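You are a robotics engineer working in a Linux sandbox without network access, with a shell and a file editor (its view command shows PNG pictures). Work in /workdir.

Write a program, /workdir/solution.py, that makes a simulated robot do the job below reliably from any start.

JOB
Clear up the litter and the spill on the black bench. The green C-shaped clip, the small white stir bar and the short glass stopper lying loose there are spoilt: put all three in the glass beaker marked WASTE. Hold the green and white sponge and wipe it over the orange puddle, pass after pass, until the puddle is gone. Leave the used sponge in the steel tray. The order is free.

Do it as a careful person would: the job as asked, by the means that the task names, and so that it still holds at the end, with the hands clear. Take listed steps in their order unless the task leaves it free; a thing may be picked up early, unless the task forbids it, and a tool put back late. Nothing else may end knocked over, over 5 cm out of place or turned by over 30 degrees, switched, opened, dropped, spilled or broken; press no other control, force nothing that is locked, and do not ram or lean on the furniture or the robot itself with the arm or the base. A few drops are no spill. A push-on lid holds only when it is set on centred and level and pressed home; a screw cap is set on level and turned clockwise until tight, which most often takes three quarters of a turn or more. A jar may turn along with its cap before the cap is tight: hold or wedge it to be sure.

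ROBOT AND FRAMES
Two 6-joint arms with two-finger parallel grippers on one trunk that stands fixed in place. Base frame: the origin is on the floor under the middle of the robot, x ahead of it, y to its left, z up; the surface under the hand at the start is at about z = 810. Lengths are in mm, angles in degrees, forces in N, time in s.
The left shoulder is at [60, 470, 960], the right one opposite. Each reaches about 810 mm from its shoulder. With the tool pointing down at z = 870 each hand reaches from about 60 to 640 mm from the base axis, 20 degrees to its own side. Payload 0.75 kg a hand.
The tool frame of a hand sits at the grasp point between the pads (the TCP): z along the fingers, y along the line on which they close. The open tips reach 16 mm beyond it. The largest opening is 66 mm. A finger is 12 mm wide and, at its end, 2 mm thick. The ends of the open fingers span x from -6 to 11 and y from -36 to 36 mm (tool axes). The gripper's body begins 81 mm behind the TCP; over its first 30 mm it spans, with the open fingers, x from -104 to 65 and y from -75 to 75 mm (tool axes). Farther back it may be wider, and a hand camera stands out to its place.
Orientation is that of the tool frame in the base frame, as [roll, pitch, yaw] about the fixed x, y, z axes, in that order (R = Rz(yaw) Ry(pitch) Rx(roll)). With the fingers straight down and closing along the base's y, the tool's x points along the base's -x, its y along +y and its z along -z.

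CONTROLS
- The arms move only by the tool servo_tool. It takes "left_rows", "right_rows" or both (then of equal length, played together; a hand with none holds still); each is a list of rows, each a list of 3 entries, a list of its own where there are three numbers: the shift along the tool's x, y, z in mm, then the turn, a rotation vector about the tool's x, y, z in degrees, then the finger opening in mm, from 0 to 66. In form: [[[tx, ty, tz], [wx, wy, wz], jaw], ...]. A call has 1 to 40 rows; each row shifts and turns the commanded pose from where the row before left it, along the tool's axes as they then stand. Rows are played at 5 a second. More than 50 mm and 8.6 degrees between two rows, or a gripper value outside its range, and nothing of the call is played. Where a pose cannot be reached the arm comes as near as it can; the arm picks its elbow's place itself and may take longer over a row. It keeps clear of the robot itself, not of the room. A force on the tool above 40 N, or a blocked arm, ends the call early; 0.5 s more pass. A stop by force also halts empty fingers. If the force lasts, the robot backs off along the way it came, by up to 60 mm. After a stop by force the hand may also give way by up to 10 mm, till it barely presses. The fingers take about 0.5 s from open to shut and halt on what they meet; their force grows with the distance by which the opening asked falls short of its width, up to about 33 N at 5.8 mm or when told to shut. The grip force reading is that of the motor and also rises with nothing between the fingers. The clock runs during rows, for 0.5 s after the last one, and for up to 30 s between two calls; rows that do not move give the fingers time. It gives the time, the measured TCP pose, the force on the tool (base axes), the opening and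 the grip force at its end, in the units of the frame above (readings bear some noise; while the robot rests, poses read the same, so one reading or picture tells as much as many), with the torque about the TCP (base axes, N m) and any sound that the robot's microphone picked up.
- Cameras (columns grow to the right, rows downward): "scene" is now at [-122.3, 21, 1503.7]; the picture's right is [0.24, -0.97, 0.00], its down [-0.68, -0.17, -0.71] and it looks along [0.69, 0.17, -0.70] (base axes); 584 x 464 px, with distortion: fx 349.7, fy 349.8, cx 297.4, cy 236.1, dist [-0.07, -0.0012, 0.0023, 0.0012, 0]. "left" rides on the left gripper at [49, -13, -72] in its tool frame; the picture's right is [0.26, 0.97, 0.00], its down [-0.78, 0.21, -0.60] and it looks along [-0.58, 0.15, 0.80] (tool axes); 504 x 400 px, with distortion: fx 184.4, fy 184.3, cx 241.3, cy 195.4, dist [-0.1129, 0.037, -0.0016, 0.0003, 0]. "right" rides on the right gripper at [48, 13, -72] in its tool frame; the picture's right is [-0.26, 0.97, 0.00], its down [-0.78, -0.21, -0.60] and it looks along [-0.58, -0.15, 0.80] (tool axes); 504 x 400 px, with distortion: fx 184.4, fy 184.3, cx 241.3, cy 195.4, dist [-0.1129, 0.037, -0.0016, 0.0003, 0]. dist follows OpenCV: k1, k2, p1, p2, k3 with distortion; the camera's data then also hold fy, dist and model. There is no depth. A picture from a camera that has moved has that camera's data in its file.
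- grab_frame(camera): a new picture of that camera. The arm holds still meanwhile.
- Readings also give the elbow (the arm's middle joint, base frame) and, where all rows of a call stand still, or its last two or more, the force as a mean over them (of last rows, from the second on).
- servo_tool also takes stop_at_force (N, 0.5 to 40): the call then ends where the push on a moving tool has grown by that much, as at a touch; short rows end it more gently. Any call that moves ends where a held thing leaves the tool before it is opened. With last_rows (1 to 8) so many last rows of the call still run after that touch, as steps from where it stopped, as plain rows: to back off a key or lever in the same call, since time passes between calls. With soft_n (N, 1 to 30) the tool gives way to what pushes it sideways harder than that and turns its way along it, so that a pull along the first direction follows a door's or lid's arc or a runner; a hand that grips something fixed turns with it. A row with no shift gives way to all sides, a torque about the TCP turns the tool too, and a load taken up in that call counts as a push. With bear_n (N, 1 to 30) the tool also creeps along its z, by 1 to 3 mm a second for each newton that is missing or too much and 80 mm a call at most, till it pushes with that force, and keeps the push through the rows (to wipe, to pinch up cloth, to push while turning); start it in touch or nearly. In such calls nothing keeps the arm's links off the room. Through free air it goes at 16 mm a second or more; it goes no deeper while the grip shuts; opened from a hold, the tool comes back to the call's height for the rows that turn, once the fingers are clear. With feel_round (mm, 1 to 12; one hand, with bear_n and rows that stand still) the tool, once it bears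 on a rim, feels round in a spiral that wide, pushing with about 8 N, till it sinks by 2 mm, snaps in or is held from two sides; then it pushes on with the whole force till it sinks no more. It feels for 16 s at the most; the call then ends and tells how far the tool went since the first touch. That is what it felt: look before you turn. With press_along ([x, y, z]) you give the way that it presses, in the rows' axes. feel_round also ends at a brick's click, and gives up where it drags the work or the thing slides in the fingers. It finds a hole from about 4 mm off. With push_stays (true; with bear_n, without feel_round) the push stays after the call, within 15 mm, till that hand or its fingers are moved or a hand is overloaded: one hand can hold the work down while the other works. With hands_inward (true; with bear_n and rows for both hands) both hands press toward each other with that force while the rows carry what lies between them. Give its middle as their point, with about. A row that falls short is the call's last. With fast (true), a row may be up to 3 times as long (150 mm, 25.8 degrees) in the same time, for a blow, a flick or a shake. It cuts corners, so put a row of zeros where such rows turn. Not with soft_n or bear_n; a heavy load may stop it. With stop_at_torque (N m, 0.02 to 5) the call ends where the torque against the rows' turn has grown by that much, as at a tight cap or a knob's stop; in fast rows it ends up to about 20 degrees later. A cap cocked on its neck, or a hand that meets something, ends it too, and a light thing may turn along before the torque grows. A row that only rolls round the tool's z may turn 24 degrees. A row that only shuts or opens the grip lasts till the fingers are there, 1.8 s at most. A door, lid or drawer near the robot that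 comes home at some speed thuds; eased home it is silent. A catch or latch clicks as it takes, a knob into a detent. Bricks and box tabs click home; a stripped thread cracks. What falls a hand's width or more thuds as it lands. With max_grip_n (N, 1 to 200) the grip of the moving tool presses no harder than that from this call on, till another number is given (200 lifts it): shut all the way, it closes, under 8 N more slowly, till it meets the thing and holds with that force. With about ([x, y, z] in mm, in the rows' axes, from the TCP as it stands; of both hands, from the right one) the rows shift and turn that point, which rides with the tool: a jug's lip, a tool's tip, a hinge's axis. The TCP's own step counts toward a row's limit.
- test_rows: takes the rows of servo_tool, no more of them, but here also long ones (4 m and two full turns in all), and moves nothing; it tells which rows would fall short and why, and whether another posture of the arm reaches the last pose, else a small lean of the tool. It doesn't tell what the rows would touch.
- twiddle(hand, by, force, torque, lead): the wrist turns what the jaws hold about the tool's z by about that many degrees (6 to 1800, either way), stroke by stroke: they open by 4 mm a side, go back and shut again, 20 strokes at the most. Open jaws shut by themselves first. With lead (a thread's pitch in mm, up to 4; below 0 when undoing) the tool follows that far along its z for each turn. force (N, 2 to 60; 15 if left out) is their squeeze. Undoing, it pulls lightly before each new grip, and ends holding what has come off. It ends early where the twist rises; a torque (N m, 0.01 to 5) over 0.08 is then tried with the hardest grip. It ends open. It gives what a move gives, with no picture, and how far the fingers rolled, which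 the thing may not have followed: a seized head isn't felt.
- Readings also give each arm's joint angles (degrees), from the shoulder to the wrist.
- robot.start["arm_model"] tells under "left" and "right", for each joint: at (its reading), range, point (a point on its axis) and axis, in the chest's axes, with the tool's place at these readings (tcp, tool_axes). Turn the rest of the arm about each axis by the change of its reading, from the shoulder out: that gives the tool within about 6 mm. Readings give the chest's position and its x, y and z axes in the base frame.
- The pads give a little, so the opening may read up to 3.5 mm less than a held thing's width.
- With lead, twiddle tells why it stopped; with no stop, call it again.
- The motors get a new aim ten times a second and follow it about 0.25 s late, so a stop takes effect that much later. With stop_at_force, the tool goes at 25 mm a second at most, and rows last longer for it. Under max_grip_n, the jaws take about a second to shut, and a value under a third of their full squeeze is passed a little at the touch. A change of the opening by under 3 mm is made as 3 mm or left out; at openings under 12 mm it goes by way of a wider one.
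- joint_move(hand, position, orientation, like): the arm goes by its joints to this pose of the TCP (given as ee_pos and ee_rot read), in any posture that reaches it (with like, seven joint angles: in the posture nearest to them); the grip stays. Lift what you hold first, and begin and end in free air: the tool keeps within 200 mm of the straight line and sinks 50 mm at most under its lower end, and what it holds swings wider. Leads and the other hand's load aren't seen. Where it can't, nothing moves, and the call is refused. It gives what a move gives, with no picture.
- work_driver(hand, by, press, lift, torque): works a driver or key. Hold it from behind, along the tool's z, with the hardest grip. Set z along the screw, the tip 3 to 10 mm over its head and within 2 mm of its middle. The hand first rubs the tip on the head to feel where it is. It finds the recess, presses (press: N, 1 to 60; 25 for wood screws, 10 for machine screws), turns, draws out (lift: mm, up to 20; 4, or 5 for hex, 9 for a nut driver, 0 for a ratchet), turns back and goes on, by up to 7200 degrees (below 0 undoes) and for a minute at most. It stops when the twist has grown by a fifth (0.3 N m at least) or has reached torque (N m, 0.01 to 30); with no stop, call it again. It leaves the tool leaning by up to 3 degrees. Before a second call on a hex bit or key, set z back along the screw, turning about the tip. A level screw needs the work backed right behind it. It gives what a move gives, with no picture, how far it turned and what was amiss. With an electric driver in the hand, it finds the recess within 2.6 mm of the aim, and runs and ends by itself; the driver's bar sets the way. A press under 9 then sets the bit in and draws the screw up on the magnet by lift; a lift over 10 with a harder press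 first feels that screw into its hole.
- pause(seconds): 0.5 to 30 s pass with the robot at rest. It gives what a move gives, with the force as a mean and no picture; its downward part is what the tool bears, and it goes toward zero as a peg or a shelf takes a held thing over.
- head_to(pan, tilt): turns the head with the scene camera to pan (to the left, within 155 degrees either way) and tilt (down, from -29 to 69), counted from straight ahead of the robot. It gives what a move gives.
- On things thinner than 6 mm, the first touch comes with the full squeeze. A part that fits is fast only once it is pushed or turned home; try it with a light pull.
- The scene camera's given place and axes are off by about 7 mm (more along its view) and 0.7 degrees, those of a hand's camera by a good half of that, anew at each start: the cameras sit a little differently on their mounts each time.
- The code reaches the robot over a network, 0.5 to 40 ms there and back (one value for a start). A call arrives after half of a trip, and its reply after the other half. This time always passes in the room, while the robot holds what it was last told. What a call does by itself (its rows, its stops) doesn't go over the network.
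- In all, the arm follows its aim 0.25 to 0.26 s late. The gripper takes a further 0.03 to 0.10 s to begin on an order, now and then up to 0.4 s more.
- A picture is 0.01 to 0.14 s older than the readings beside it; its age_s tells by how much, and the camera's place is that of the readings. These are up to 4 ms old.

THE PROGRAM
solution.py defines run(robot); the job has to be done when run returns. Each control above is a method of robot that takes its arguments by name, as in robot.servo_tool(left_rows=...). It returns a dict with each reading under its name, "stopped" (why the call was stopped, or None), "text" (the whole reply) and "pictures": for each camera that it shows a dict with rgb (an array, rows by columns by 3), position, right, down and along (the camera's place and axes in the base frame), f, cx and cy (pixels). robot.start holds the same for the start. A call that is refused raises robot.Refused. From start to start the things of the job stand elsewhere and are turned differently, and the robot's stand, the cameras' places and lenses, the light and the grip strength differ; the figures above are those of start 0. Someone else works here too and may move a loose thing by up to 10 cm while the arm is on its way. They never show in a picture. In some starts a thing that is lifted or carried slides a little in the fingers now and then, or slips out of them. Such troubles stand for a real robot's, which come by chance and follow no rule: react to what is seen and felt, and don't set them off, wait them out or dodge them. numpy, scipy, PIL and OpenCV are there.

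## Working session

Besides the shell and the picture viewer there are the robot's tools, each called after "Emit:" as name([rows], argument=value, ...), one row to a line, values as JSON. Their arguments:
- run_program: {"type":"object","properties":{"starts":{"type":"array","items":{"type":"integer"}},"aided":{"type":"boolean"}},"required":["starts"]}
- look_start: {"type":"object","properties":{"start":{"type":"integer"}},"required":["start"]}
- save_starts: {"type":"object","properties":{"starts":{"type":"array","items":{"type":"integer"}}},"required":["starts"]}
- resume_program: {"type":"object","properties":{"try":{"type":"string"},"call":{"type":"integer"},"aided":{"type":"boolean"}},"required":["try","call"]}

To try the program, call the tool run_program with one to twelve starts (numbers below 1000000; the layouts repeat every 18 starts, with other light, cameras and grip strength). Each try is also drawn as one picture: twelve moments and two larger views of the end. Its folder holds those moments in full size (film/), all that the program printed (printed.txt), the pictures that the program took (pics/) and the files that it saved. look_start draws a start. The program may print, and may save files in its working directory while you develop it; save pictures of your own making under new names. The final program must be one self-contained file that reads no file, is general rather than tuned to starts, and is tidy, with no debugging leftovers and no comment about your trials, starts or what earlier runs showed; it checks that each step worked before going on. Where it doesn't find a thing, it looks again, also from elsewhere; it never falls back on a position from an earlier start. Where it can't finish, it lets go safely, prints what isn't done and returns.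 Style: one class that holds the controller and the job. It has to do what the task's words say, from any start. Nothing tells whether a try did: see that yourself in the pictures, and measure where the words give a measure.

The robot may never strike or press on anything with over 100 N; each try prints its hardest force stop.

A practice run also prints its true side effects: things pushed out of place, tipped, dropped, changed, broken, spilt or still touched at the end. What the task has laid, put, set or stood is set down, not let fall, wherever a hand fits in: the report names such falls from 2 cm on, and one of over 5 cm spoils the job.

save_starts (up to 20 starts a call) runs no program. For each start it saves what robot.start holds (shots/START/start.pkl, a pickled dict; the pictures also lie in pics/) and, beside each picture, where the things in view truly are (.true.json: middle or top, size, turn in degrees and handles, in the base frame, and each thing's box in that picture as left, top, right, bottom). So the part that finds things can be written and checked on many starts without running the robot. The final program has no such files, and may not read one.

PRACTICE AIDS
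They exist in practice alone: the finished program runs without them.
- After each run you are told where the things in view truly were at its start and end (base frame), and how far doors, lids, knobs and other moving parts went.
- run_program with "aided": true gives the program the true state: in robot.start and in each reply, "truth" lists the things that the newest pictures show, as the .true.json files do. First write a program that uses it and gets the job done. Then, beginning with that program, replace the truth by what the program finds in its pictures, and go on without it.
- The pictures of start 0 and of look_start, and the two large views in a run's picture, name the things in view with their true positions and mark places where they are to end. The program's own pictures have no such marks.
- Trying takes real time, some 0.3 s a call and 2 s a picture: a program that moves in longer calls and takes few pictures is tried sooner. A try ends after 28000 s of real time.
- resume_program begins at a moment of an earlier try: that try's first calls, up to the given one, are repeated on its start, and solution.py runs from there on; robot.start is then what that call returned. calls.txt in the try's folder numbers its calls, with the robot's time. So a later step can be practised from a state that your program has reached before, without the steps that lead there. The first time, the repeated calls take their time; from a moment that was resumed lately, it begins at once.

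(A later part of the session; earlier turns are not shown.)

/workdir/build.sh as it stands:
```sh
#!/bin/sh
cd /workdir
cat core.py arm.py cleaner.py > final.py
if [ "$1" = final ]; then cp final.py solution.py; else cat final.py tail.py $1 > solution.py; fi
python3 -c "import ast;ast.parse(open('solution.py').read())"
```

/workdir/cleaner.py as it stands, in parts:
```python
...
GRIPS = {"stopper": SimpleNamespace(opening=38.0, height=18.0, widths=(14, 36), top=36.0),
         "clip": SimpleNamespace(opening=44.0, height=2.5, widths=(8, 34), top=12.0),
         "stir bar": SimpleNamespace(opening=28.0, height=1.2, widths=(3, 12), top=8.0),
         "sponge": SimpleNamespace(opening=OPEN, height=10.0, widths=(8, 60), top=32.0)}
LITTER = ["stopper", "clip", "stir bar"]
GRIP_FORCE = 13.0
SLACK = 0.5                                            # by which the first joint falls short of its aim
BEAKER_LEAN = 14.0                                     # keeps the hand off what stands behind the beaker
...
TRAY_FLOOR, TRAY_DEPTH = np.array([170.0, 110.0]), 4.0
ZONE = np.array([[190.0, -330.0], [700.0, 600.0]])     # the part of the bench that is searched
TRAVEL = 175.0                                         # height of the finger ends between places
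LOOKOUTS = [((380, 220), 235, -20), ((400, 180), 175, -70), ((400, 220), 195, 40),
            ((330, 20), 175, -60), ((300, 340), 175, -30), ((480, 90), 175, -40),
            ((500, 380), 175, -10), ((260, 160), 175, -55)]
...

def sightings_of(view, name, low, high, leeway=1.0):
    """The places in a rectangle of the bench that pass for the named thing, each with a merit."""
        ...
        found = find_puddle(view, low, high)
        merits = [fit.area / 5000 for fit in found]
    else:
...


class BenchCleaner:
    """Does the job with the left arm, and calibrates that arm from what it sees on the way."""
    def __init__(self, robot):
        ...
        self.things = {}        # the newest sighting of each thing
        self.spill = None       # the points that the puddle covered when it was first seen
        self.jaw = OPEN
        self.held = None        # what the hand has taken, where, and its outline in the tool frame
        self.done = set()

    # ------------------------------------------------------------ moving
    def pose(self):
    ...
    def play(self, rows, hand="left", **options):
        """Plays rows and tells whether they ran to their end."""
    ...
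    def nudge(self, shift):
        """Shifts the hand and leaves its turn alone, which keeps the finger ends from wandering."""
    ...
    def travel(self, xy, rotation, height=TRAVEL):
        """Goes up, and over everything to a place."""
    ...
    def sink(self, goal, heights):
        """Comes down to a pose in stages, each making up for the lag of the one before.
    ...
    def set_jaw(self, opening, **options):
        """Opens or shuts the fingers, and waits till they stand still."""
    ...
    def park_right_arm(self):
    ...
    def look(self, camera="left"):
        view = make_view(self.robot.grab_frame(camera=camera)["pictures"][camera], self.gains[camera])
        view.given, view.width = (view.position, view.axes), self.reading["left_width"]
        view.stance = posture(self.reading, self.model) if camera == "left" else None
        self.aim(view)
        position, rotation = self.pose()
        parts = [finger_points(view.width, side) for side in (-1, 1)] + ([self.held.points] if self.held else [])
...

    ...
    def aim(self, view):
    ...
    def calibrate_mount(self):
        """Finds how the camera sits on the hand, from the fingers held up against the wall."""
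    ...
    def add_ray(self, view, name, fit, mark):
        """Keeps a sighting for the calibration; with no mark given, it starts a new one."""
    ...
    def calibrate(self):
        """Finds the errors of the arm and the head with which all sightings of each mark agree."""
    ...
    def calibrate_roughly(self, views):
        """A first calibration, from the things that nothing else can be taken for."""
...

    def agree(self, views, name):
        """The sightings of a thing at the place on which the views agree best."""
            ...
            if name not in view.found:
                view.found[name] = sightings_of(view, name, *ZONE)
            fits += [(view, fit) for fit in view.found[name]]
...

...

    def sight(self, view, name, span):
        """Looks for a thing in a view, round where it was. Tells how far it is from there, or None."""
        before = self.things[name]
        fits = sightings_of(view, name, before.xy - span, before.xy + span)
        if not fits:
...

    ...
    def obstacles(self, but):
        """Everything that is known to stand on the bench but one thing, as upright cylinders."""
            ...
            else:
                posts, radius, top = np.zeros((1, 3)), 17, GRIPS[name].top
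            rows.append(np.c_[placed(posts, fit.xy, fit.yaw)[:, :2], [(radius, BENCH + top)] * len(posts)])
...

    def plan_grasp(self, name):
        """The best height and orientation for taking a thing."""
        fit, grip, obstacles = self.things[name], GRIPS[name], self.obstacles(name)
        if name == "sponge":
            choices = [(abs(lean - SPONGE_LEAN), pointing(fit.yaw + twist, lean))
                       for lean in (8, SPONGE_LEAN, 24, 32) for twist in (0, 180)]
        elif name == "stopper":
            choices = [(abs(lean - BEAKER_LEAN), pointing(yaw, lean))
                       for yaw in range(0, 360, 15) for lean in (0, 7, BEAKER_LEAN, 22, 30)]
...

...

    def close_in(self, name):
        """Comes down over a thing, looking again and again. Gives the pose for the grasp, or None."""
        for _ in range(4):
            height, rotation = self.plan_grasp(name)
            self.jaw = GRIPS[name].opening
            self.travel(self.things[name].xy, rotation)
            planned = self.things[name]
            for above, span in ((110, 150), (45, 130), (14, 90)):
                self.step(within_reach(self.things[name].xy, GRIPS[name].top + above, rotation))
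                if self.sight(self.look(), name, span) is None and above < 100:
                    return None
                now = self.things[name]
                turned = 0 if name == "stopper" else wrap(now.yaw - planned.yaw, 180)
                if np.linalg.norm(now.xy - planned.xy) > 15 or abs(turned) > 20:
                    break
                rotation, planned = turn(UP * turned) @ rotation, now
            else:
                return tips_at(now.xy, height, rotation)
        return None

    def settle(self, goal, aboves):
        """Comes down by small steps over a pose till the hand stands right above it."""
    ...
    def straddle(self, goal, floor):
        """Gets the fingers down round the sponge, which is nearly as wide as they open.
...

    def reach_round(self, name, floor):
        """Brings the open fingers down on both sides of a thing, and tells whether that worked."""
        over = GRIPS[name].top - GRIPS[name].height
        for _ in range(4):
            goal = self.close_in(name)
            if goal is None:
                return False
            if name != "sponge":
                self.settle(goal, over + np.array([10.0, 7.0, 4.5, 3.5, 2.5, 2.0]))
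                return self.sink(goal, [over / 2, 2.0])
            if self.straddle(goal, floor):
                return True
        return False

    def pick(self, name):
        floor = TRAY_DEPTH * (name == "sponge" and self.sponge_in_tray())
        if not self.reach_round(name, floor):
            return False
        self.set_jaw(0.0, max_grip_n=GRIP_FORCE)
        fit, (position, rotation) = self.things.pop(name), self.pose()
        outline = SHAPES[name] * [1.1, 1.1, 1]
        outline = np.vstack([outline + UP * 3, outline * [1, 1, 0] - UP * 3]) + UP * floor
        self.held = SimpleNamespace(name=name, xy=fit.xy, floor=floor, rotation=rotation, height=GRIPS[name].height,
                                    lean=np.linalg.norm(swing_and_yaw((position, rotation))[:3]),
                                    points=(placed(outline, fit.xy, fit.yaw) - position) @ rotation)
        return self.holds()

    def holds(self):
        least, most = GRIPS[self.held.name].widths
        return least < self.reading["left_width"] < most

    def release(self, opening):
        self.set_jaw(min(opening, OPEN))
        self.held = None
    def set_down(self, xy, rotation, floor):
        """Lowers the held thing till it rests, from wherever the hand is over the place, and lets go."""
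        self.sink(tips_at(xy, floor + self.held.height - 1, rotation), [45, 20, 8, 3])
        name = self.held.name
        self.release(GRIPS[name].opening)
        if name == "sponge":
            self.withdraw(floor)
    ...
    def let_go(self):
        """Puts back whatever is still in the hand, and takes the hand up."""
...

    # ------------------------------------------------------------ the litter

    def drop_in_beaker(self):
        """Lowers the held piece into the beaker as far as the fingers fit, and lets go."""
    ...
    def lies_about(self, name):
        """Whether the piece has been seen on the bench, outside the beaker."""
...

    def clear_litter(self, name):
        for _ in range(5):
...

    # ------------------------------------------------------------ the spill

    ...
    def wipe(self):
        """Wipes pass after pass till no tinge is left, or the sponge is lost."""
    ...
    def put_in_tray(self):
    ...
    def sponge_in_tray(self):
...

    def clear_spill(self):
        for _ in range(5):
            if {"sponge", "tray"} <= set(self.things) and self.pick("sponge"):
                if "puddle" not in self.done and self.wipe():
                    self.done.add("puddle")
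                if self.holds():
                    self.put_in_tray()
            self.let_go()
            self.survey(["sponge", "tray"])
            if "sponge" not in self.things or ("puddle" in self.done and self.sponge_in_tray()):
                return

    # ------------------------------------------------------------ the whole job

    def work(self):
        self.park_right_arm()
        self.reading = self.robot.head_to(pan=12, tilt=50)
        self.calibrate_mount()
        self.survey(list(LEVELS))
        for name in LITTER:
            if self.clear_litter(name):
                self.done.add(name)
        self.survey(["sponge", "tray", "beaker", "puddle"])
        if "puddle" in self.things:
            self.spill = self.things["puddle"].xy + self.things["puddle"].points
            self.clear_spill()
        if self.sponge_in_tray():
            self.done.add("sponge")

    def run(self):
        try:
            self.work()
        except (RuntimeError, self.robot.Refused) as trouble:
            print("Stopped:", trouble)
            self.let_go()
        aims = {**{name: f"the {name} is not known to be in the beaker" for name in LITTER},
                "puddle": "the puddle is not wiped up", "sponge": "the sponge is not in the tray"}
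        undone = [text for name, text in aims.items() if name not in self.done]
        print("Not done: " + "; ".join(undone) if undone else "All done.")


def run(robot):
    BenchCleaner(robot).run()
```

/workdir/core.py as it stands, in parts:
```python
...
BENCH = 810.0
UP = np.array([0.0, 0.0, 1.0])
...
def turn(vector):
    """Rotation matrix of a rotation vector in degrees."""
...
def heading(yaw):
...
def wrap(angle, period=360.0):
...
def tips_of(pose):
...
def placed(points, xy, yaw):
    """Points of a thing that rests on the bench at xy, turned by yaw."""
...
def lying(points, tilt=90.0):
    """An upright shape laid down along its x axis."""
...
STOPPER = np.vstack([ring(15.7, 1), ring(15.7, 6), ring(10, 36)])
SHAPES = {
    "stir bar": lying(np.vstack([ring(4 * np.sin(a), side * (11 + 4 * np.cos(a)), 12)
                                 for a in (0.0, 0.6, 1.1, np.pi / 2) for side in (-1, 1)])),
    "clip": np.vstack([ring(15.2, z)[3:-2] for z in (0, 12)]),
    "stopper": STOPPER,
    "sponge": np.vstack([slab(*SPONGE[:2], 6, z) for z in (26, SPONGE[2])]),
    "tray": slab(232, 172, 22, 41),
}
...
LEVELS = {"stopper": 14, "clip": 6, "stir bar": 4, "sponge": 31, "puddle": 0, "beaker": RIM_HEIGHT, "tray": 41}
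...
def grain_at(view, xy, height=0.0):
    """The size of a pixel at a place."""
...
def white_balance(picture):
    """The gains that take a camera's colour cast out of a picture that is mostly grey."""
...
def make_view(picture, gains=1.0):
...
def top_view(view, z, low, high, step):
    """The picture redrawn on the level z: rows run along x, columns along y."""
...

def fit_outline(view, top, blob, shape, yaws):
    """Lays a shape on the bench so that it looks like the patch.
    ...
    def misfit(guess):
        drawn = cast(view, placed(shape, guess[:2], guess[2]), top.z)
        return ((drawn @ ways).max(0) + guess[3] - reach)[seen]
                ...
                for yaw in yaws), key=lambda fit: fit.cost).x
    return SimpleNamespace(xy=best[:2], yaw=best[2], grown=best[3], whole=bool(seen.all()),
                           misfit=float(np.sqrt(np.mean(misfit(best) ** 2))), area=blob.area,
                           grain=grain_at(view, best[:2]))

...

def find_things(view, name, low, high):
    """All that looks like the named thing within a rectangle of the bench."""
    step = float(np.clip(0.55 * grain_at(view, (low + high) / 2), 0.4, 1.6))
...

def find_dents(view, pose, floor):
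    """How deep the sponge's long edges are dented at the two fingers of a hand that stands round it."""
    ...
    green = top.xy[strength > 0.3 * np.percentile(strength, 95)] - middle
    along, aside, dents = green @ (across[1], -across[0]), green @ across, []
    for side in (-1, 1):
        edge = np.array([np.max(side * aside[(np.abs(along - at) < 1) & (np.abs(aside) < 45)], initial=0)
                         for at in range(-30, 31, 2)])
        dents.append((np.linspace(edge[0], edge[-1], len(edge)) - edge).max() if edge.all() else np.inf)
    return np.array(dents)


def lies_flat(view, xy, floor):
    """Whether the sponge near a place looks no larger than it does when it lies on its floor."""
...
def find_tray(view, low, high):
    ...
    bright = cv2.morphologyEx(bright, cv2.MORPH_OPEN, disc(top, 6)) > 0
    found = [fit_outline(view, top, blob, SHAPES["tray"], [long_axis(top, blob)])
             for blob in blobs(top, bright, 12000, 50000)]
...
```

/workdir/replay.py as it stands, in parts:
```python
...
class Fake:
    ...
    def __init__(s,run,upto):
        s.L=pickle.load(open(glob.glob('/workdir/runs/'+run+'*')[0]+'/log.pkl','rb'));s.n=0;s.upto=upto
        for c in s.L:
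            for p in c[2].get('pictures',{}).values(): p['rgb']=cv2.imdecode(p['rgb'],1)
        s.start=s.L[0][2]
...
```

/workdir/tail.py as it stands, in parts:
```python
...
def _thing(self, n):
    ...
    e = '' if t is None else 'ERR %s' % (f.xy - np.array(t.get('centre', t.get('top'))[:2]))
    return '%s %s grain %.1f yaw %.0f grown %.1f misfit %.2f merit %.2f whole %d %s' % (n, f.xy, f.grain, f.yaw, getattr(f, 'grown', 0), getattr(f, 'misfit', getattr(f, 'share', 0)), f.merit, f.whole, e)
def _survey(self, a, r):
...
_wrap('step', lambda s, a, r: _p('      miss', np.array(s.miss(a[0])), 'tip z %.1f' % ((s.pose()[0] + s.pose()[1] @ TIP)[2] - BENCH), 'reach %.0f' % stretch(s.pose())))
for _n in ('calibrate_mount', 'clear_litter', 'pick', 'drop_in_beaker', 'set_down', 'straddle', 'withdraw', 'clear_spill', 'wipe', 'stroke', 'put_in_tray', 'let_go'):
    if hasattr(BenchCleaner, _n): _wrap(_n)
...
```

```bash
cd /workdir && cat > t_hold.py <<'EOF'
import glob,re,sys
for f in sorted(glob.glob('runs/0[01]*/log.txt')):
    s=open(f).read()
    for m in re.finditer(r"> pick \['(%s)'\](.*?)< pick True(.*?)< (drop_in_beaker|wipe)"%sys.argv[1],s,re.S):
        pre,post=m.group(2),m.group(3)
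        z=re.findall(r'tip z ([-\d.]+)',pre)[-1]
        w=re.findall(r' w ([\d.]+) ([\d.]+)',pre)[-1:]+re.findall(r' w ([\d.]+) ([\d.]+)',post)[:7:3]
        t=re.findall(r'TRUTH %s .*tilt (\S+)'%sys.argv[1],post)
        print(f.split('/')[1],'z',z,' '.join('%s/%s'%x for x in w),'tilts',' '.join(t[:7]))
EOF
python3 t_hold.py 'stir bar' | tail -32; python3 t_hold.py stopper | tail -18; python3 t_hold.py clip | tail -18
```

```text
009_start1 z 1.2 7.0/10.6 7.0/11.1 7.0/11.0 7.0/11.2 tilts 2 1 12 16 15 14 15
009_start3 z 1.3 7.0/10.9 7.0/10.6 7.0/10.7 7.0/10.5 tilts 2 6 16 15 15 15 14
009_start8 z -0.1 6.8/22.4 6.8/22.0 6.8/21.9 6.8/22.8 tilts 5 5 22 20 15 14 15
010_start11 z 1.8 6.8/22.7 6.8/22.7 6.8/23.5 6.8/23.0 tilts 2 1 21 15 13 15 15
010_start12 z 1.1 6.7/23.3 6.7/23.2 6.7/23.0 6.7/22.9 tilts 4 2 17 15 15 15 15
010_start13 z 1.3 6.7/28.1 6.7/28.0 6.7/27.9 6.7/27.2 tilts 3 4 15 16 14 14 14
010_start2 z 1.7 6.8/16.4 6.8/16.2 6.8/17.1 6.8/16.6 tilts 2 1 16 16 15 14 16
010_start4 z 0.5 6.7/22.9 6.7/23.5 6.7/23.4 6.7/23.5 tilts 2 0 15 15 13 15 14
010_start5 z 0.1 6.5/27.8 6.5/27.9 6.5/28.0 6.5/27.9 tilts 38 41 40 43 43 43 43
010_start6 z 0.9 6.7/22.0 6.7/22.3 6.7/21.9 6.7/22.0 tilts 2 2 14 15 14 15 14
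010_start7 z 0.9 6.6/22.0 6.6/22.1 6.6/22.3 6.6/22.0 tilts 6 8 20 17 16 16 16
010_start9 z 1.4 7.0/11.6 7.0/11.5 7.0/12.0 7.0/12.2 tilts 2 0 24 23 14 14 15
011_start10 z 1.6 6.6/25.1 6.6/24.5 6.6/25.2 6.6/25.1 tilts 3 0 16 15 13 14 14
011_start13 z 0.4 7.0/12.0 7.0/11.7 7.0/11.9 7.0/12.9 tilts 2 4 15 16 14 14 14
011_start14 z -0.4 6.8/15.2 6.8/14.9 6.8/15.0 6.8/15.1 tilts 2 1 15 15 14 14 15
011_start15 z 2.3 6.5/27.9 6.5/28.7 0.0/0.0 tilts 22 29 109
011_start15 z 0.4 6.5/26.3 6.5/26.4 6.5/26.2 6.5/26.6 tilts 109 110 109 109 108 108 109
011_start16 z 0.8 7.0/12.1 7.0/12.4 7.0/12.8 7.0/12.1 tilts 29 31 32 30 29 29 29
011_start17 z 3.3 6.8/22.4 6.8/22.9 6.8/22.5 6.8/22.3 tilts 4 7 18 17 16 16 15
011_start5 z 1.8 7.0/12.9 7.0/13.3 7.0/12.6 7.0/12.8 tilts 3 0 14 16 14 14 14
011_start7 z 1.4 6.6/22.6 6.6/21.9 6.6/22.1 6.6/22.0 tilts 11 13 23 20 19 20 20
019_start100 z 1.4 6.5/27.2 6.5/27.5 6.5/27.0 6.5/27.4 tilts 
019_start101 z 0.6 6.7/21.1 6.7/21.4 6.7/21.4 6.7/20.9 tilts 
019_start102 z 0.5 6.7/18.4 6.7/18.7 6.7/18.5 6.7/18.5 tilts 
019_start103 z 0.5 6.6/26.1 6.6/26.4 6.6/27.1 6.6/26.2 tilts 
019_start104 z 1.2 6.8/20.8 6.8/20.8 6.8/21.4 6.8/21.1 tilts 
019_start105 z -0.7 6.7/22.5 6.7/22.5 6.7/22.7 6.7/22.4 tilts 
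019_start106 z 1.6 6.7/23.1 6.7/23.5 6.7/23.2 6.7/22.9 tilts 
019_start107 z 2.5 6.8/16.8 6.8/16.8 6.8/16.3 6.8/17.3 tilts 
019_start108 z 0.9 6.8/18.8 6.8/19.3 6.8/19.1 6.8/19.4 tilts 
010_start7 z 17.6 22.0/12.9 22.0/11.7 22.0/12.7 22.0/12.6 tilts 3 1 4 2 0 0 0
010_start9 z 16.0 22.6/11.1 22.6/11.1 22.6/11.1 22.4/10.3 tilts 2 1 11 10 1 1 2
011_start10 z 17.1 22.2/12.7 22.2/12.5 22.2/11.7 22.2/12.2 tilts 2 1 4 1 1 1 1
011_start13 z 17.5 22.3/11.3 21.8/12.4 21.2/10.6 21.2/10.4 tilts 2 1 4 1 1 1 0
011_start14 z 18.3 21.8/12.3 21.8/11.9 21.8/11.9 21.8/11.7 tilts 1 1 3 3 1 1 1
011_start15 z 17.9 21.8/10.7 21.8/11.1 21.4/12.2 21.4/12.5 tilts 2 1 2 1 0 1 1
011_start16 z 17.0 22.4/11.0 22.4/10.8 22.4/11.5 22.4/11.2 tilts 2 1 3 1 1 1 1
011_start17 z 17.9 22.3/10.7 22.3/10.6 22.3/10.4 22.3/10.9 tilts 2 1 3 1 1 1 1
011_start5 z 17.0 22.1/10.8 22.1/10.3 22.1/10.6 22.1/10.5 tilts 2 2 3 3 1 1 1
011_start7 z 18.5 22.0/11.7 22.0/12.1 22.0/12.2 22.0/12.3 tilts 3 0 3 2 0 0 0
019_start100 z 17.5 22.0/10.6 22.0/10.0 21.2/11.2 21.2/11.4 tilts 
019_start101 z 18.7 21.8/11.7 21.8/10.9 21.8/11.2 21.8/11.4 tilts 
019_start102 z 17.6 22.1/11.2 22.1/11.9 22.1/10.4 22.1/11.6 tilts 
019_start104 z 13.9 22.5/12.3 22.5/12.3 22.5/12.3 22.5/12.4 tilts 
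019_start105 z 17.8 22.1/12.5 22.1/12.5 22.1/12.0 22.1/12.2 tilts 
019_start106 z 17.0 21.9/11.1 21.9/11.3 21.9/10.9 21.9/11.4 tilts 
019_start107 z 17.8 22.0/12.4 22.0/12.0 22.0/11.9 22.0/12.2 tilts 
019_start108 z 17.8 22.2/13.2 22.2/12.6 22.2/13.5 22.2/13.0 tilts 
010_start9 z 1.6 29.6/11.9 29.6/11.9 29.6/12.3 29.6/11.9 tilts 2 1 23 22 13 13 15
011_start10 z 3.0 29.7/12.4 29.7/12.6 29.7/11.8 29.7/11.9 tilts 2 0 15 14 13 13 13
011_start13 z 1.9 29.6/12.2 29.6/12.7 29.6/12.7 29.6/12.0 tilts 2 0 16 16 14 14 14
011_start14 z 2.6 29.6/11.9 29.6/12.1 29.6/11.8 29.6/11.8 tilts 2 0 15 15 14 14 15
011_start15 z 2.5 29.6/12.0 29.6/12.0 29.6/11.9 29.6/11.6 tilts 2 1 15 14 13 14 14
011_start16 z 2.7 29.8/11.1 29.8/11.3 29.8/10.9 29.8/10.7 tilts 2 0 15 14 13 15 16
011_start17 z 1.6 29.8/12.4 29.8/12.1 29.8/12.3 29.8/12.0 tilts 2 1 14 16 14 15 15
011_start5 z 2.3 29.7/12.0 29.7/12.1 29.7/11.6 29.7/12.4 tilts 3 0 14 16 14 14 14
011_start7 z 1.7 29.7/11.6 29.7/12.5 29.7/12.1 29.7/12.2 tilts 2 1 17 15 14 15 14
019_start100 z 2.0 29.5/12.1 29.5/11.5 29.5/11.5 29.5/11.7 tilts 
019_start101 z 2.6 29.8/11.9 29.8/12.0 29.8/11.7 29.8/11.4 tilts 
019_start102 z 2.7 29.4/13.7 29.4/13.6 29.4/13.3 29.4/13.1 tilts 
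019_start103 z 1.3 29.6/11.8 29.6/11.7 29.6/11.7 29.6/11.8 tilts 
019_start104 z 2.7 29.6/12.2 29.6/13.0 29.6/12.0 29.6/11.7 tilts 
019_start105 z 2.8 29.7/11.3 29.7/12.3 29.7/11.4 29.7/12.3 tilts 
019_start106 z 1.2 29.6/12.1 29.6/12.7 29.6/12.4 29.6/12.0 tilts 
019_start107 z 2.0 29.8/11.9 29.8/12.5 29.8/13.0 29.8/12.4 tilts 
019_start108 z 1.0 29.7/11.8 29.7/12.1 29.7/12.2 29.7/12.0 tilts 
```

```bash
cd /workdir && for f in runs/019*/log.txt runs/011*/log.txt; do echo -n "$(echo $f | cut -c6-17): "; awk '/^SURVEY \[.sponge/{p=1;printf "| ";next} p&&/^    [a-z]/{ if($0 ~ /stopper|clip|stir|puddle/ && $0 !~ /sight/) {sub(/^ +/,""); sub(/grain.*merit/,"m"); sub(/whole.*/,""); printf "%s; ",$0}; next} {p=0}' $f; echo; done
```

```text
019_start100: | puddle [398.6 216.8] m 0.94 ; | 
019_start101: | puddle [456.4 213.9] m 0.97 ; | 
019_start102: | puddle [403.4 165.8] m 0.95 ; | 
019_start103: | puddle [410.9 169.1] m 1.02 ; | puddle [411.1 168.8] m 1.00 ; | puddle [410.9 168.4] m 1.01 ; | puddle [411.2 168.2] m 1.01 ; | puddle [411.3 168.1] m 1.01 ; | puddle [411.8 168.2] m 1.01 ; 
019_start104: | puddle [396.5 218.2] m 0.94 ; | 
019_start105: | puddle [410.2 167.7] m 0.94 ; | clip [599.1 336.8] m 0.74 ; 
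019_start106: | puddle [399.8 174. ] m 0.94 ; | clip [584.6 266.7] m 0.57 ; 
019_start107: | puddle [399. 222.] m 0.94 ; | 
019_start108: | puddle [411.2 165. ] m 0.97 ; | puddle [643.7  45.2] m 0.13 ; 
011_start10/: | puddle [395.3 212.8] m 0.94 ; | 
011_start13/: | puddle [407.9 164. ] m 0.97 ; | puddle [643.8  37.8] m 0.06 ; 
011_start14/: | puddle [397.1 215.2] m 0.95 ; | 
011_start15/: | puddle [408.1 164.5] m 0.97 ; | puddle [641.8  41.3] m 0.06 ; 
011_start16/: | stir bar [561.3 229.5] m 0.65 ; puddle [397.8 168.9] m 0.96 ; | stir bar [561.2 229.1] m 0.63 ; 
011_start17/: | puddle [397.6 216. ] m 0.95 ; | 
011_start5/l: | puddle [403.3 168.9] m 0.96 ; | 
011_start7/l: | puddle [404.3 164.8] m 0.96 ; | 
```

```bash
cd /workdir && cat > endview.py <<'EOF'
from replay import *
import re
# endview.py run : last scene picture + last hand picture over the spill, contrast-boosted
ims=[]
for r in sorted(glob.glob('runs/'+sys.argv[1]+'*')):
    L=pickle.load(open(r+'/log.pkl','rb'))
    def view(c,cam):
        p=dict(c[2]['pictures'][cam]);p['rgb']=cv2.imdecode(p['rgb'],1);p0=dict(L[0][2]['pictures'][cam]);p0['rgb']=cv2.imdecode(p0['rgb'],1)
        return make_view(p,white_balance(p0))
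    sc=[c for c in L if c[0]=='grab_frame' and c[1]['camera']=='scene']; hd=[c for c in L if c[0]=='grab_frame' and c[1]['camera']=='left']
    m=re.search(r'puddle \[ *([\d.]+) +([\d.]+) *\]',open(r+'/log.txt').read());xy=np.array([float(m[1]),float(m[2])])
    col=[np.clip(top_view(v,BENCH,xy-90,xy+90,1.3).rgb*g,0,255) for v,g in ((view(sc[0],'scene'),1.5),(view(sc[-1],'scene'),3),(view(hd[-2],'left'),3))]
    im=np.vstack(col).astype('u1').copy();cv2.putText(im,r.split('start')[1],(3,15),0,0.5,(255,255,0),1);ims.append(im)
show(np.hstack(ims))
EOF
python3 endview.py 019
```

```text
(no output)
```

View /workdir/my/m.png

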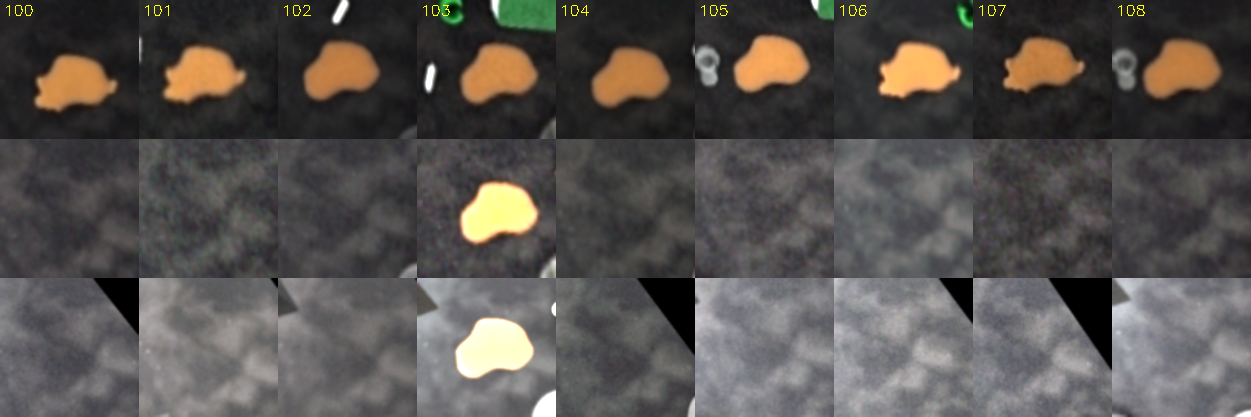

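```bash
cd /workdir && python3 - <<'EOF'
def rep(s,a,b):
    assert s.count(a)==1,(s.count(a),a)
    return s.replace(a,b)
s=open('core.py').read()
s=rep(s,'''    "stopper": STOPPER,
''','''    "stopper": STOPPER,
    "fallen stopper": lying(STOPPER, 100.8),
''')
a=s.index('def find_things('); b=s.index('def find_dents(')
s=s[:a]+'''def find_things(view, name, low, high, fallen=False):
    """All that looks like the named thing within a rectangle of the bench."""
    step = float(np.clip(0.55 * grain_at(view, (low + high) / 2), 0.4, 1.6))
    top = top_view(view, BENCH + LEVELS[name], low, high, step)
    found = []
    if name in ("sponge", "clip"):
        strength = greenness(top)
        green = close_gaps(top, strength > 0, 3)
        broad = depth_in(top, depth_in(top, green) < 20) < 27
        for blob in blobs(top, green & (broad == (name == "sponge")), 60):
            blob = trimmed(top, blob, strength, 0.4)
            yaw = long_axis(top, blob) if name == "sponge" else gap_side(top, blob)
            found.append(fit_outline(view, top, blob, name, [yaw]))
    else:
        strength = paleness(top)
        for blob in blobs(top, close_gaps(top, strength > 0, 4), 100, 2500):
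            blob = trimmed(top, blob, strength, 0.45 if name == "stir bar" else 0.15)
            found.append(fit_outline(view, top, blob, name, [long_axis(top, blob)]))
            if fallen and name == "stopper":
                found.append(fit_outline(view, top, blob, "fallen stopper", range(0, 360, 60)))
    return [fit for fit in found if fit]


'''+s[b:]
s=rep(s,'def fit_outline(view, top, blob, shape, yaws):','def fit_outline(view, top, blob, kind, yaws):')
s=rep(s,'placed(shape, guess[:2], guess[2])','placed(SHAPES[kind], guess[:2], guess[2])')
s=rep(s,'''    return SimpleNamespace(xy=best[:2], yaw=best[2], grown=best[3], whole=bool(seen.all()),
                           misfit=float(np.sqrt(np.mean(misfit(best) ** 2))), area=blob.area,
                           grain=grain_at(view, best[:2]))''','''    return SimpleNamespace(kind=kind, xy=best[:2], yaw=best[2], grown=best[3], whole=bool(seen.all()),
                           misfit=float(np.sqrt(np.mean(misfit(best) ** 2))), grain=grain_at(view, best[:2]))''')
s=rep(s,'fit_outline(view, top, blob, SHAPES["tray"], ','fit_outline(view, top, blob, "tray", ')
a=s.index('    along, aside, dents = green'); b=s.index('def lies_flat(')
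s=s[:a]+'''    along, aside, dents = green @ (across[1], -across[0]), green @ across, []
    for side in (-1, 1):
        edge = np.array([np.max(side * aside[(np.abs(along - at) < 1) & (np.abs(aside) < 45)], initial=0)
                         for at in range(-30, 31, 2)])
        dents.append(np.max(np.minimum(np.maximum.accumulate(edge), np.maximum.accumulate(edge[::-1])[::-1]) - edge))
    return np.array(dents)


'''+s[b:]
open('core.py','w').write(s)

s=open('cleaner.py').read()
s=rep(s,'''         "clip": SimpleNamespace(''','''         "fallen stopper": SimpleNamespace(opening=48.0, height=4.0, widths=(14, 40), top=32.0),
         "clip": SimpleNamespace(''')
s=rep(s,'def sightings_of(view, name, low, high, leeway=1.0):','def sightings_of(view, name, low, high, leeway=1.0, fallen=False):')
s=rep(s,'find_things(view, name, low, high)\n','find_things(view, name, low, high, fallen)\n')
s=rep(s,'merits = [fit.area / 5000 for fit in found]','merits = [(fit.area - 1500) / 3500 for fit in found]')
s=rep(s,'''        self.done = set()
''','''        self.upset = set()      # the things that may have fallen over
        self.done = set()
''')
s=rep(s,'view.found[name] = sightings_of(view, name, *ZONE)','view.found[name] = sightings_of(view, name, *ZONE, fallen=name in self.upset)')
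s=rep(s,'fits = sightings_of(view, name, before.xy - span, before.xy + span)','fits = sightings_of(view, name, before.xy - span, before.xy + span, fallen=name in self.upset)')
a=s.index('    def agree(self'); b=s.index('    def sight(self')
s=s[:a]+'''    def sightings(self, view, name):
        if name not in view.found:
            view.found[name] = sightings_of(view, name, *ZONE, fallen=name in self.upset)
        return view.found[name]

    def agree(self, views, name):
        """The sightings of a thing at the place on which the views agree best, one for each view."""
        near, groups = 25.0 if name == "tray" else 8.0, []
        for seed in (fit for view in views for fit in self.sightings(view, name)):
            beside = [(view, [fit for fit in self.sightings(view, name) if np.linalg.norm(fit.xy - seed.xy) < near])
                      for view in views]
            groups.append([(view, max(fits, key=lambda fit: fit.merit)) for view, fits in beside if fits])
        groups = [group for group in groups if len(group) > 1 or name in ("sponge", "puddle", "tray")]
        return max(groups, key=lambda group: sum(fit.merit for _, fit in group), default=[])

    def look_from(self, xy, height, yaw):
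        self.travel(xy, pointing(yaw), height)
        return self.look()

    def survey(self, wanted):
        """Looks over the bench, and goes on looking while a wanted thing is missing.

        What only one view shows is looked at from nearby; else the hand tries a new lookout."""
        views = [self.overview()] + [self.look_from(*lookout) for lookout in LOOKOUTS[:3]]
        if not self.rays:
            self.calibrate_roughly(views)
        for view in views:
            self.aim(view)
        lookouts, followed = LOOKOUTS[3:], []
        while missing := [name for name in wanted if not self.agree(views, name)]:
            hints = [fit for name in missing for view in views for fit in self.sightings(view, name)
                     if all(np.linalg.norm(fit.xy - xy) > 30 for xy in followed)]
            if hints and len(followed) < 4:
                followed.append(max(hints, key=lambda fit: fit.merit).xy)
                xy = np.clip(followed[-1], *CLEAR_AIR)
                views.append(self.look_from(xy, TRAVEL, outward(xy)))
            elif lookouts:
                views.append(self.look_from(*lookouts.pop(0)))
            else:
                break
        for name in LEVELS:
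            group, mark = self.agree(views, name), None
            self.things.pop(name, None)
            for view, fit in sorted(group, key=lambda pair: pair[1].merit / pair[1].grain):
                mark = self.add_ray(view, name, fit, mark)
                self.things[name] = fit
        self.calibrate()
        return views

'''+s[b:]
s=rep(s,'''        view.stance = posture(self.reading, self.model) if camera == "left" else None
''','''        view.stance = posture(self.reading, self.model) if camera == "left" else None
        view.found = {}
''')
s=rep(s,'''TRAVEL = 175.0 ''','''CLEAR_AIR = np.array([[230.0, -60.0], [600.0, 520.0]])  # where the hand meets nothing at its travelling height
TRAVEL = 175.0 ''')
s=rep(s,'''        fit, grip, obstacles = self.things[name], GRIPS[name], self.obstacles(name)
''','''        fit, obstacles = self.things[name], self.obstacles(name)
        grip = GRIPS[fit.kind]
''')
s=rep(s,'''        elif name == "stopper":
            choices''','''        elif fit.kind == "stopper":
            choices''')
s=rep(s,'posts, radius, top = np.zeros((1, 3)), 17, GRIPS[name].top','posts, radius, top = np.zeros((1, 3)), 17, GRIPS[fit.kind].top')
a=s.index('    def close_in(self'); b=s.index('    def settle(self')
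s=s[:a]+'''    def close_in(self, name):
        """Comes down over a thing, looking again and again. Gives the pose for the grasp, or None."""
        for _ in range(5):
            (height, rotation), planned = self.plan_grasp(name), self.things[name]
            self.jaw = GRIPS[planned.kind].opening
            self.travel(planned.xy, rotation)
            for above, span in ((110, 150), (45, 130), (14, 90)):
                self.step(within_reach(planned.xy, GRIPS[planned.kind].top + above, rotation))
                if self.sight(self.look(), name, span) is None and above < 100:
                    return None
                now = self.things[name]
                turned = 0 if now.kind == "stopper" else wrap(now.yaw - planned.yaw, 180)
                if now.kind != planned.kind or np.linalg.norm(now.xy - planned.xy) > 15 or abs(turned) > 20:
                    break
                rotation, planned = turn(UP * turned) @ rotation, now
            else:
                return tips_at(now.xy, height, rotation)
        return None

'''+s[b:]
a=s.index('    def reach_round(self'); b=s.index('    def release(self')
s=s[:a]+'''    def reach_round(self, name, floor):
        """Brings the open fingers down on both sides of a thing, and tells whether that worked."""
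        goal = self.close_in(name)
        if goal is None:
            return False
        if name == "sponge":
            return self.straddle(goal, floor)
        grip = GRIPS[self.things[name].kind]
        over = grip.top - grip.height
        self.settle(goal, over + np.array([10.0, 7.0, 4.5, 3.5, 2.5, 2.0]))
        if not self.sink(goal, [over / 2, 2.0]):
            return False
        if name == "stir bar":
            self.nudge(UP * -FEEL)
        return True

    def pick(self, name):
        floor = TRAY_DEPTH * (name == "sponge" and self.sponge_in_tray())
        if not self.reach_round(name, floor):
            return False
        self.set_jaw(0.0, max_grip_n=GRIP_FORCE)
        fit, (position, rotation) = self.things.pop(name), self.pose()
        outline = SHAPES[fit.kind] * [1.1, 1.1, 1]
        outline = np.vstack([outline + UP * 3, outline * [1, 1, 0] - UP * 3]) + UP * floor
        self.held = SimpleNamespace(name=name, xy=fit.xy, floor=floor, rotation=rotation, **vars(GRIPS[fit.kind]),
                                    lean=np.linalg.norm(swing_and_yaw((position, rotation))[:3]),
                                    points=(placed(outline, fit.xy, fit.yaw) - position) @ rotation)
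        return self.holds()

    def holds(self):
        return self.held.widths[0] < self.reading["left_width"] < self.held.widths[1]

'''+s[b:]
s=rep(s,'''        name = self.held.name
        self.release(GRIPS[name].opening)
''','''        name = self.held.name
        self.release(self.held.opening)
''')
s=rep(s,'''SLACK = 0.5 ''','''FEEL = 3.5                                             # makes the finger ends rest on the bench, for a thin thing
SLACK = 0.5 ''')
a=s.index('    def clear_litter(self'); b=s.index('    # ------------------------------------------------------------ the spill')
s=s[:a]+'''    def clear_litter(self):
        """Puts the pieces in the beaker, till a look over the bench shows that none is left."""
        for _ in range(8):
            pieces = [name for name in LITTER if self.lies_about(name)]
            if not pieces or "beaker" not in self.things:
                return
            for name in sorted(pieces, key=lambda name: name in self.upset):
                if not (self.pick(name) and self.drop_in_beaker()):
                    self.upset.add(name)
                    self.let_go()
                    break
                self.done.add(name)
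            self.take_stock()

'''+s[b:]
a=s.index('    def clear_spill(self'); b=s.index('    def run(self):')
s=s[:a]+'''    def clear_spill(self):
        """Wipes and puts the sponge away, till a look over the bench shows both done."""
        for _ in range(5):
            if self.spill is None or {"puddle", "sponge"} <= self.done or not {"sponge", "tray"} <= set(self.things):
                return
            if self.pick("sponge"):
                if "puddle" not in self.done:
                    self.wipe()
                if self.holds():
                    self.put_in_tray()
            self.let_go()
            self.take_stock()

    # ------------------------------------------------------------ the whole job

    def take_stock(self):
        """Surveys the bench and notes what is done."""
        wanted = [name for name in LITTER if name not in self.done] + ["beaker"] * bool(set(LITTER) - self.done)
        overview = self.survey(wanted + ["sponge", "tray"] + ["puddle"] * (self.spill is None))[0]
        if self.spill is None and "puddle" in self.things:
            self.spill = self.things["puddle"].xy + self.things["puddle"].points
        found = {name: not self.lies_about(name) for name in LITTER if name in self.things}
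        found["sponge"] = self.sponge_in_tray()
        found["puddle"] = self.spill is not None and not len(find_wet(overview, self.spill))
        self.done = {name for name in self.done | set(found) if found.get(name, True)}

    def work(self):
        self.park_right_arm()
        self.reading = self.robot.head_to(pan=12, tilt=50)
        self.calibrate_mount()
        for _ in range(2):
            self.take_stock()
            self.clear_litter()
            self.clear_spill()
            if self.done == set(AIMS):
                return

'''+s[b:]
s=rep(s,'''        aims = {**{name: f"the {name} is not known to be in the beaker" for name in LITTER},
                "puddle": "the puddle is not wiped up", "sponge": "the sponge is not in the tray"}
        undone = [text for name, text in aims.items() if name not in self.done]
''','''        undone = [text for name, text in AIMS.items() if name not in self.done]
''')
s=rep(s,'''GRIP_FORCE = 13.0
''','''AIMS = {**{name: f"the {name} is not known to be in the beaker" for name in LITTER},
        "puddle": "the puddle is not wiped up", "sponge": "the sponge is not in the tray"}
GRIP_FORCE = 13.0
''')
open('cleaner.py','w').write(s)
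EOF
./build.sh; sed -n '/def wipe/,/def put_in_tray/p' cleaner.py
```

```text
    def wipe(self):
        """Wipes pass after pass till no tinge is left, or the sponge is lost."""
        for press in (4.0, 5.0, 6.0, 6.0, 7.0, 7.0, 7.0, None):
            middle = self.spill.mean(0)
            self.travel(middle + (20, 0), pointing(outward(middle), self.held.lean), TRAVEL + 15)
            if not self.holds():
                return False
            wet = find_wet(self.look("scene"), self.spill)
            if not len(wet):
                return True
            lanes = self.plan_lanes(wet[::len(wet) // 400 + 1]) if press else []
            if not lanes:
                return False
            self.travel(tips_of(lanes[0][0])[:2], lanes[0][0][1])
            for lane in lanes:
                if self.holds():
                    self.stroke(lane, press)

    def put_in_tray(self):
```

```bash
cd /workdir && python3 - <<'EOF'
def rep(s,a,b):
    assert s.count(a)==1,(s.count(a),a)
    return s.replace(a,b)
s=open('cleaner.py').read()
s=rep(s,'''CLEAR_AIR = np.array([[230.0, -60.0], [600.0, 520.0]])  # where the hand meets nothing at its travelling height
''','')
s=rep(s,'''                xy = np.clip(followed[-1], *CLEAR_AIR)
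                views.append(self.look_from(xy, TRAVEL, outward(xy)))
''','''                way, far = outward(followed[-1]), np.linalg.norm(followed[-1] - SHOULDER[:2])
                views.append(self.look_from(SHOULDER[:2] + heading(way) * np.clip(far, 200, 540), TRAVEL, way))
''')
s=rep(s,'''        self.spill = None       # the points that the puddle covered when it was first seen
''','''        self.spill = []         # the points that the puddle covered before it was wiped
''')
s=rep(s,'''                if not (self.pick(name) and self.drop_in_beaker()):
                    self.upset.add(name)
                    self.let_go()
                    break
''','''                if not self.attempt(name, self.drop_in_beaker):
                    self.upset.add(name)
                    break
''')
s=rep(s,'''    # ------------------------------------------------------------ the litter
''','''    def attempt(self, name, *steps):
        """Takes a thing and does the steps with it. Tells whether all worked, and ends with the hand empty."""
        try:
            worked = self.pick(name) and all([self.holds() and step() for step in steps])
        except (RuntimeError, self.robot.Refused) as trouble:
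            print(f"Trouble with the {name}: {trouble}")
            worked = False
        self.let_go()
        return worked

    # ------------------------------------------------------------ the litter
''')
a=s.index('    def clear_spill(self'); b=s.index('def run(robot):')
s=s[:a]+'''    def clear_spill(self):
        """Wipes and puts the sponge away, till a look over the bench shows both done."""
        for _ in range(5):
            if {"puddle", "sponge"} <= self.done or not (len(self.spill) and {"sponge", "tray"} <= set(self.things)):
                return
            self.attempt("sponge", self.wipe, self.put_in_tray)
            self.take_stock()

    # ------------------------------------------------------------ the whole job

    def take_stock(self):
        """Surveys the bench and notes what is done."""
        litter = [name for name in LITTER if name not in self.done]
        wanted = litter + ["beaker"] * bool(litter) + ["sponge", "tray"] + ["puddle"] * (not len(self.spill))
        overview, puddle = self.survey(wanted)[0], self.things.get("puddle")
        if puddle and len(puddle.points) > 0.85 * len(self.spill):
            self.spill = puddle.xy + puddle.points
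        state = {name: not self.lies_about(name) for name in LITTER if name in self.things}
        state["sponge"] = self.sponge_in_tray()
        state["puddle"] = len(self.spill) > 0 and len(find_wet(overview, self.spill)) == 0
        self.done = {name for name in AIMS if state.get(name, name in self.done)}

    def work(self):
        self.park_right_arm()
        self.reading = self.robot.head_to(pan=12, tilt=50)
        self.calibrate_mount()
        for _ in range(2):
            self.take_stock()
            self.clear_litter()
            self.clear_spill()
            if self.done == set(AIMS):
                return
            self.upset |= set(LITTER)

    def run(self):
        for part in (self.work, self.let_go):
            try:
                part()
            except (RuntimeError, self.robot.Refused) as trouble:
                print("Stopped:", trouble)
        undone = [text for name, text in AIMS.items() if name not in self.done]
        print("Not done: " + "; ".join(undone) if undone else "All done.")


'''+s[b:]
s=rep(s,'''                if not self.holds():
                    return
                if (self.sight(self.look("scene"), "tray", 260) or 0) > 15:
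                    break
            else:
                self.set_down(xy, rotation, TRAY_DEPTH)
                return
''','''                if not self.holds():
                    return False
                if (self.sight(self.look("scene"), "tray", 260) or 0) > 15:
                    break
            else:
                self.set_down(xy, rotation, TRAY_DEPTH)
                return True
        return False
''')
s=rep(s,'''    def put_in_tray(self):
''','''    def put_in_tray(self):
        """Carries the sponge over the tray, looks that the tray is still there, and sets it down."""
''')
open('cleaner.py','w').write(s)
EOF
./build.sh; cat > t_all.py <<'EOF'
# t_all.py run... : re-detect on the recorded surveys (old call order), with fallen=True; prints agreed things and wet
from replay import *
import re
for d in sorted(sum((glob.glob('runs/'+a+'*') for a in sys.argv[1:]),[])):
    r=Fake(d[5:],9999);c=BenchCleaner(r);c.upset=set(LITTER);L=r.L
    def goto(n): r.n=n;c.reading=[x[2] for x in L[:n+1] if 'left_ee_pos' in x[2] and x[0]!='grab_frame'][-1]
    c.park_right_arm();c.reading=r.head_to();c.calibrate_mount()
    ends=[];n=0
    for l in open(d+'/log.txt'):
        m=re.match(r' *#(\d+)',l)
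        if m:n=int(m[1])
        if l.startswith('SURVEY'): ends.append((n,int(re.search(r'views (\d+)',l)[1])))
    out=d[5:]
    for n,k in ends[:1]+ends[1:][-2:]:
        idx=[i for i in range(n+1) if L[i][0]=='grab_frame'][-k:];views=[]
        for i in idx: goto(i-1);views.append(c.look(L[i][1]['camera']))
        if not c.rays: c.calibrate_roughly(views[:4])
        for v in views:c.aim(v)
        G={m:c.agree(views,m) for m in LEVELS}
        for m,g in G.items():
            mark=None;c.things.pop(m,None)
            for v,f in sorted(g,key=lambda p:p[1].merit/p[1].grain): mark=c.add_ray(v,m,f,mark);c.things[m]=f
        c.calibrate()
        if 'puddle' in c.things:c.spill=c.things['puddle'].xy+c.things['puddle'].points
        out+=' | '+' '.join('%s%s'%(''.join(f.kind[0] for v,f in G[m]),c.things[m].xy.round()) for m in LITTER if c.lies_about(m))+' wet%d'%len(find_wet(views[0],c.spill))+''.join(' NO '+m for m in ('beaker','sponge','tray') if m not in c.things)
    print(out)
EOF
python3 t_all.py 019 011 010
```

```text
010_start11 | ss[338.  60.] ccc[323. 329.] ssss[412. 126.] wet3205 |  wet0
010_start12 | ss[283.  34.] ccc[260. 110.] ssss[334. 169.] wet3103 |  wet0
010_start13 | ss[261.  73.] ccc[317. 103.] ssss[407.  74.] wet2740 |  wet186 |  wet0
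010_start2 | fs[344.  51.] ccc[296. 164.] ssss[384. 120.] wet3353 |  wet0
010_start4 | ss[264.  64.] cccc[301. 179.] sss[350.  92.] wet3239 |  wet0
010_start5 | ss[268.  72.] ccc[303. 131.] sss[369.  55.] wet3310 |  wet138 |  wet140 NO sponge
010_start6 | sss[321. 127.] cc[305.  63.] ss[262. 132.] wet3317 |  wet0
010_start7 | ff[310.  -4.] cc[252. 227.] ssss[306. 172.] wet3283 |  wet291
010_start9 | sss[450.  72.] cccc[302. 199.] ssss[369. 123.] wet3213 |  wet0
011_start10 | fs[246. 178.] ccccc[260. 247.] sssss[339.  63.] wet3487 |  wet3471 |  wet0 NO sponge
011_start13 | ss[260.  72.] ccc[316. 101.] ssss[406.  73.] wet2729 |  wet2997 |  wet0
011_start14 | ss[418.  64.] ccc[273. 252.] sss[268. 172.] wet3190 |  wet3193 |  wet0
011_start15 | ssss[399.  78.] cccc[290.  98.] ssss[380.  20.] wet3283 |  wet3257 NO beaker |  wet0 NO beaker
011_start16 | ss[315.   7.] cccc[315. 234.] ss[409.  26.] wet3147 |  wet3145 |  wet0
011_start17 | sss[271.  50.] cccc[260. 119.] ssss[421.  34.] wet3405 |  wet3322 |  wet0
011_start5 | ss[268.  72.] ccc[303. 130.] sss[368.  55.] wet3309 |  wet3320 |  wet0
011_start7 | ss[308.  -7.] cc[251. 222.] ssss[304. 167.] wet3289 |  wet3271 |  wet0
019_start100 | fs[259. 181.] cc[269. 247.] ss[349.  67.] wet3304 |  wet3334 |  wet0
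019_start101 | fss[344.  62.] ccc[329. 329.] ssss[416. 129.] wet3430 |  wet3342 |  wet0
019_start102 | ss[279.  29.] cc[255. 105.] ssss[328. 166.] wet3262 |  wet3246 |  wet0
019_start103 | ssss[266.  75.] ccccc[322. 108.] sssssss[412.  80.] wet2632 | ss[266.  76.] wet2992 | ss[266.  76.] wet3164
019_start104 | ss[420.  66.] ccc[273. 258.] sss[269. 176.] wet3325 |  wet3290 |  wet0
019_start105 | ssss[398.  83.] ccc[289. 102.] ssss[379.  26.] wet3097 |  wet3076 NO beaker | cc[591. 336.] wet0 NO beaker
019_start106 | fs[325.  21.] cccc[323. 246.] ss[417.  41.] wet3354 |  wet3299 |  wet0
019_start107 | sss[274.  53.] ccc[263. 121.] ssss[424.  37.] wet3166 |  wet3163 |  wet0 NO beaker
019_start108 | sss[395.  89.] cc[279.  96.] ss[348.  59.] wet3403 |  wet3387 |  wet0
```

```bash
cd /workdir && python3 - <<'EOF'
s=open('cleaner.py').read()
a='''        litter = [name for name in LITTER if name not in self.done]
        wanted = litter + ["beaker"] * bool(litter) + ["sponge", "tray"] + ["puddle"] * (not len(self.spill))
        overview, puddle = self.survey(wanted)[0], self.things.get("puddle")
'''
b='''        wanted = [name for name in LITTER if name not in self.done] + ["beaker", "sponge", "tray"]
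        overview = self.survey(wanted if len(self.spill) else wanted + ["puddle"])[0]
        puddle = self.things.get("puddle")
'''
assert a in s
open('cleaner.py','w').write(s.replace(a,b))
s=open('tail.py').read()
s=s.replace("'clear_litter', 'pick',","'clear_litter', 'attempt', 'pick',").replace("return '%s %s grain %.1f yaw %.0f grown %.1f misfit %.2f merit %.2f whole %d %s' % (n,","return '%s %s grain %.1f yaw %.0f grown %.1f misfit %.2f merit %.2f whole %d %s' % (getattr(f, 'kind', n),")
open('tail.py','w').write(s)
EOF
cat > x9.py <<'EOF'

# experiment: let things fall on the way, then let the program recover
def _drop_once():
    left = {'stopper': 3, 'clip': 2, 'stir bar': 1, 'sponge': 2}
    rng = np.random.default_rng()
    def maybe(self, xy):
        n = self.held.name
        if left[n] <= 0: return False
        left[n] -= 1
        p, R = self.pose(); a = tips_of((p, R))[:2]; share = rng.uniform(0, 0.6)
        if n != 'sponge' and rng.random() < 0.3: self.nudge(UP * 70)
        else: self.travel(a + share * (xy - a), R)
        at = tips_of(self.pose()); self.play([[[0, 0, 0], [0, 0, 0], 66.]] * 6); self.play([[[0, 0, 0], [0, 0, 0], 0.]] * 4)
        self.look('scene'); t = self.robot.truth[n]
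        print('DROP', n, 'from', at.round(), 'to', t['centre'], 'tilt', t.get('tilt'), 'top', t.get('top_z'), '#', len(self.robot.calls))
        return True
    f, g = BenchCleaner.drop_in_beaker, BenchCleaner.put_in_tray
    BenchCleaner.drop_in_beaker = lambda self: not maybe(self, self.things['beaker'].xy) and f(self)
    BenchCleaner.put_in_tray = lambda self: not maybe(self, self.things['tray'].xy) and g(self)
_drop_once()
EOF
sed -i 's/for _ in range(8):\n            pieces/XX/' cleaner.py; ./build.sh x9.py
```

```text
(no output)
```

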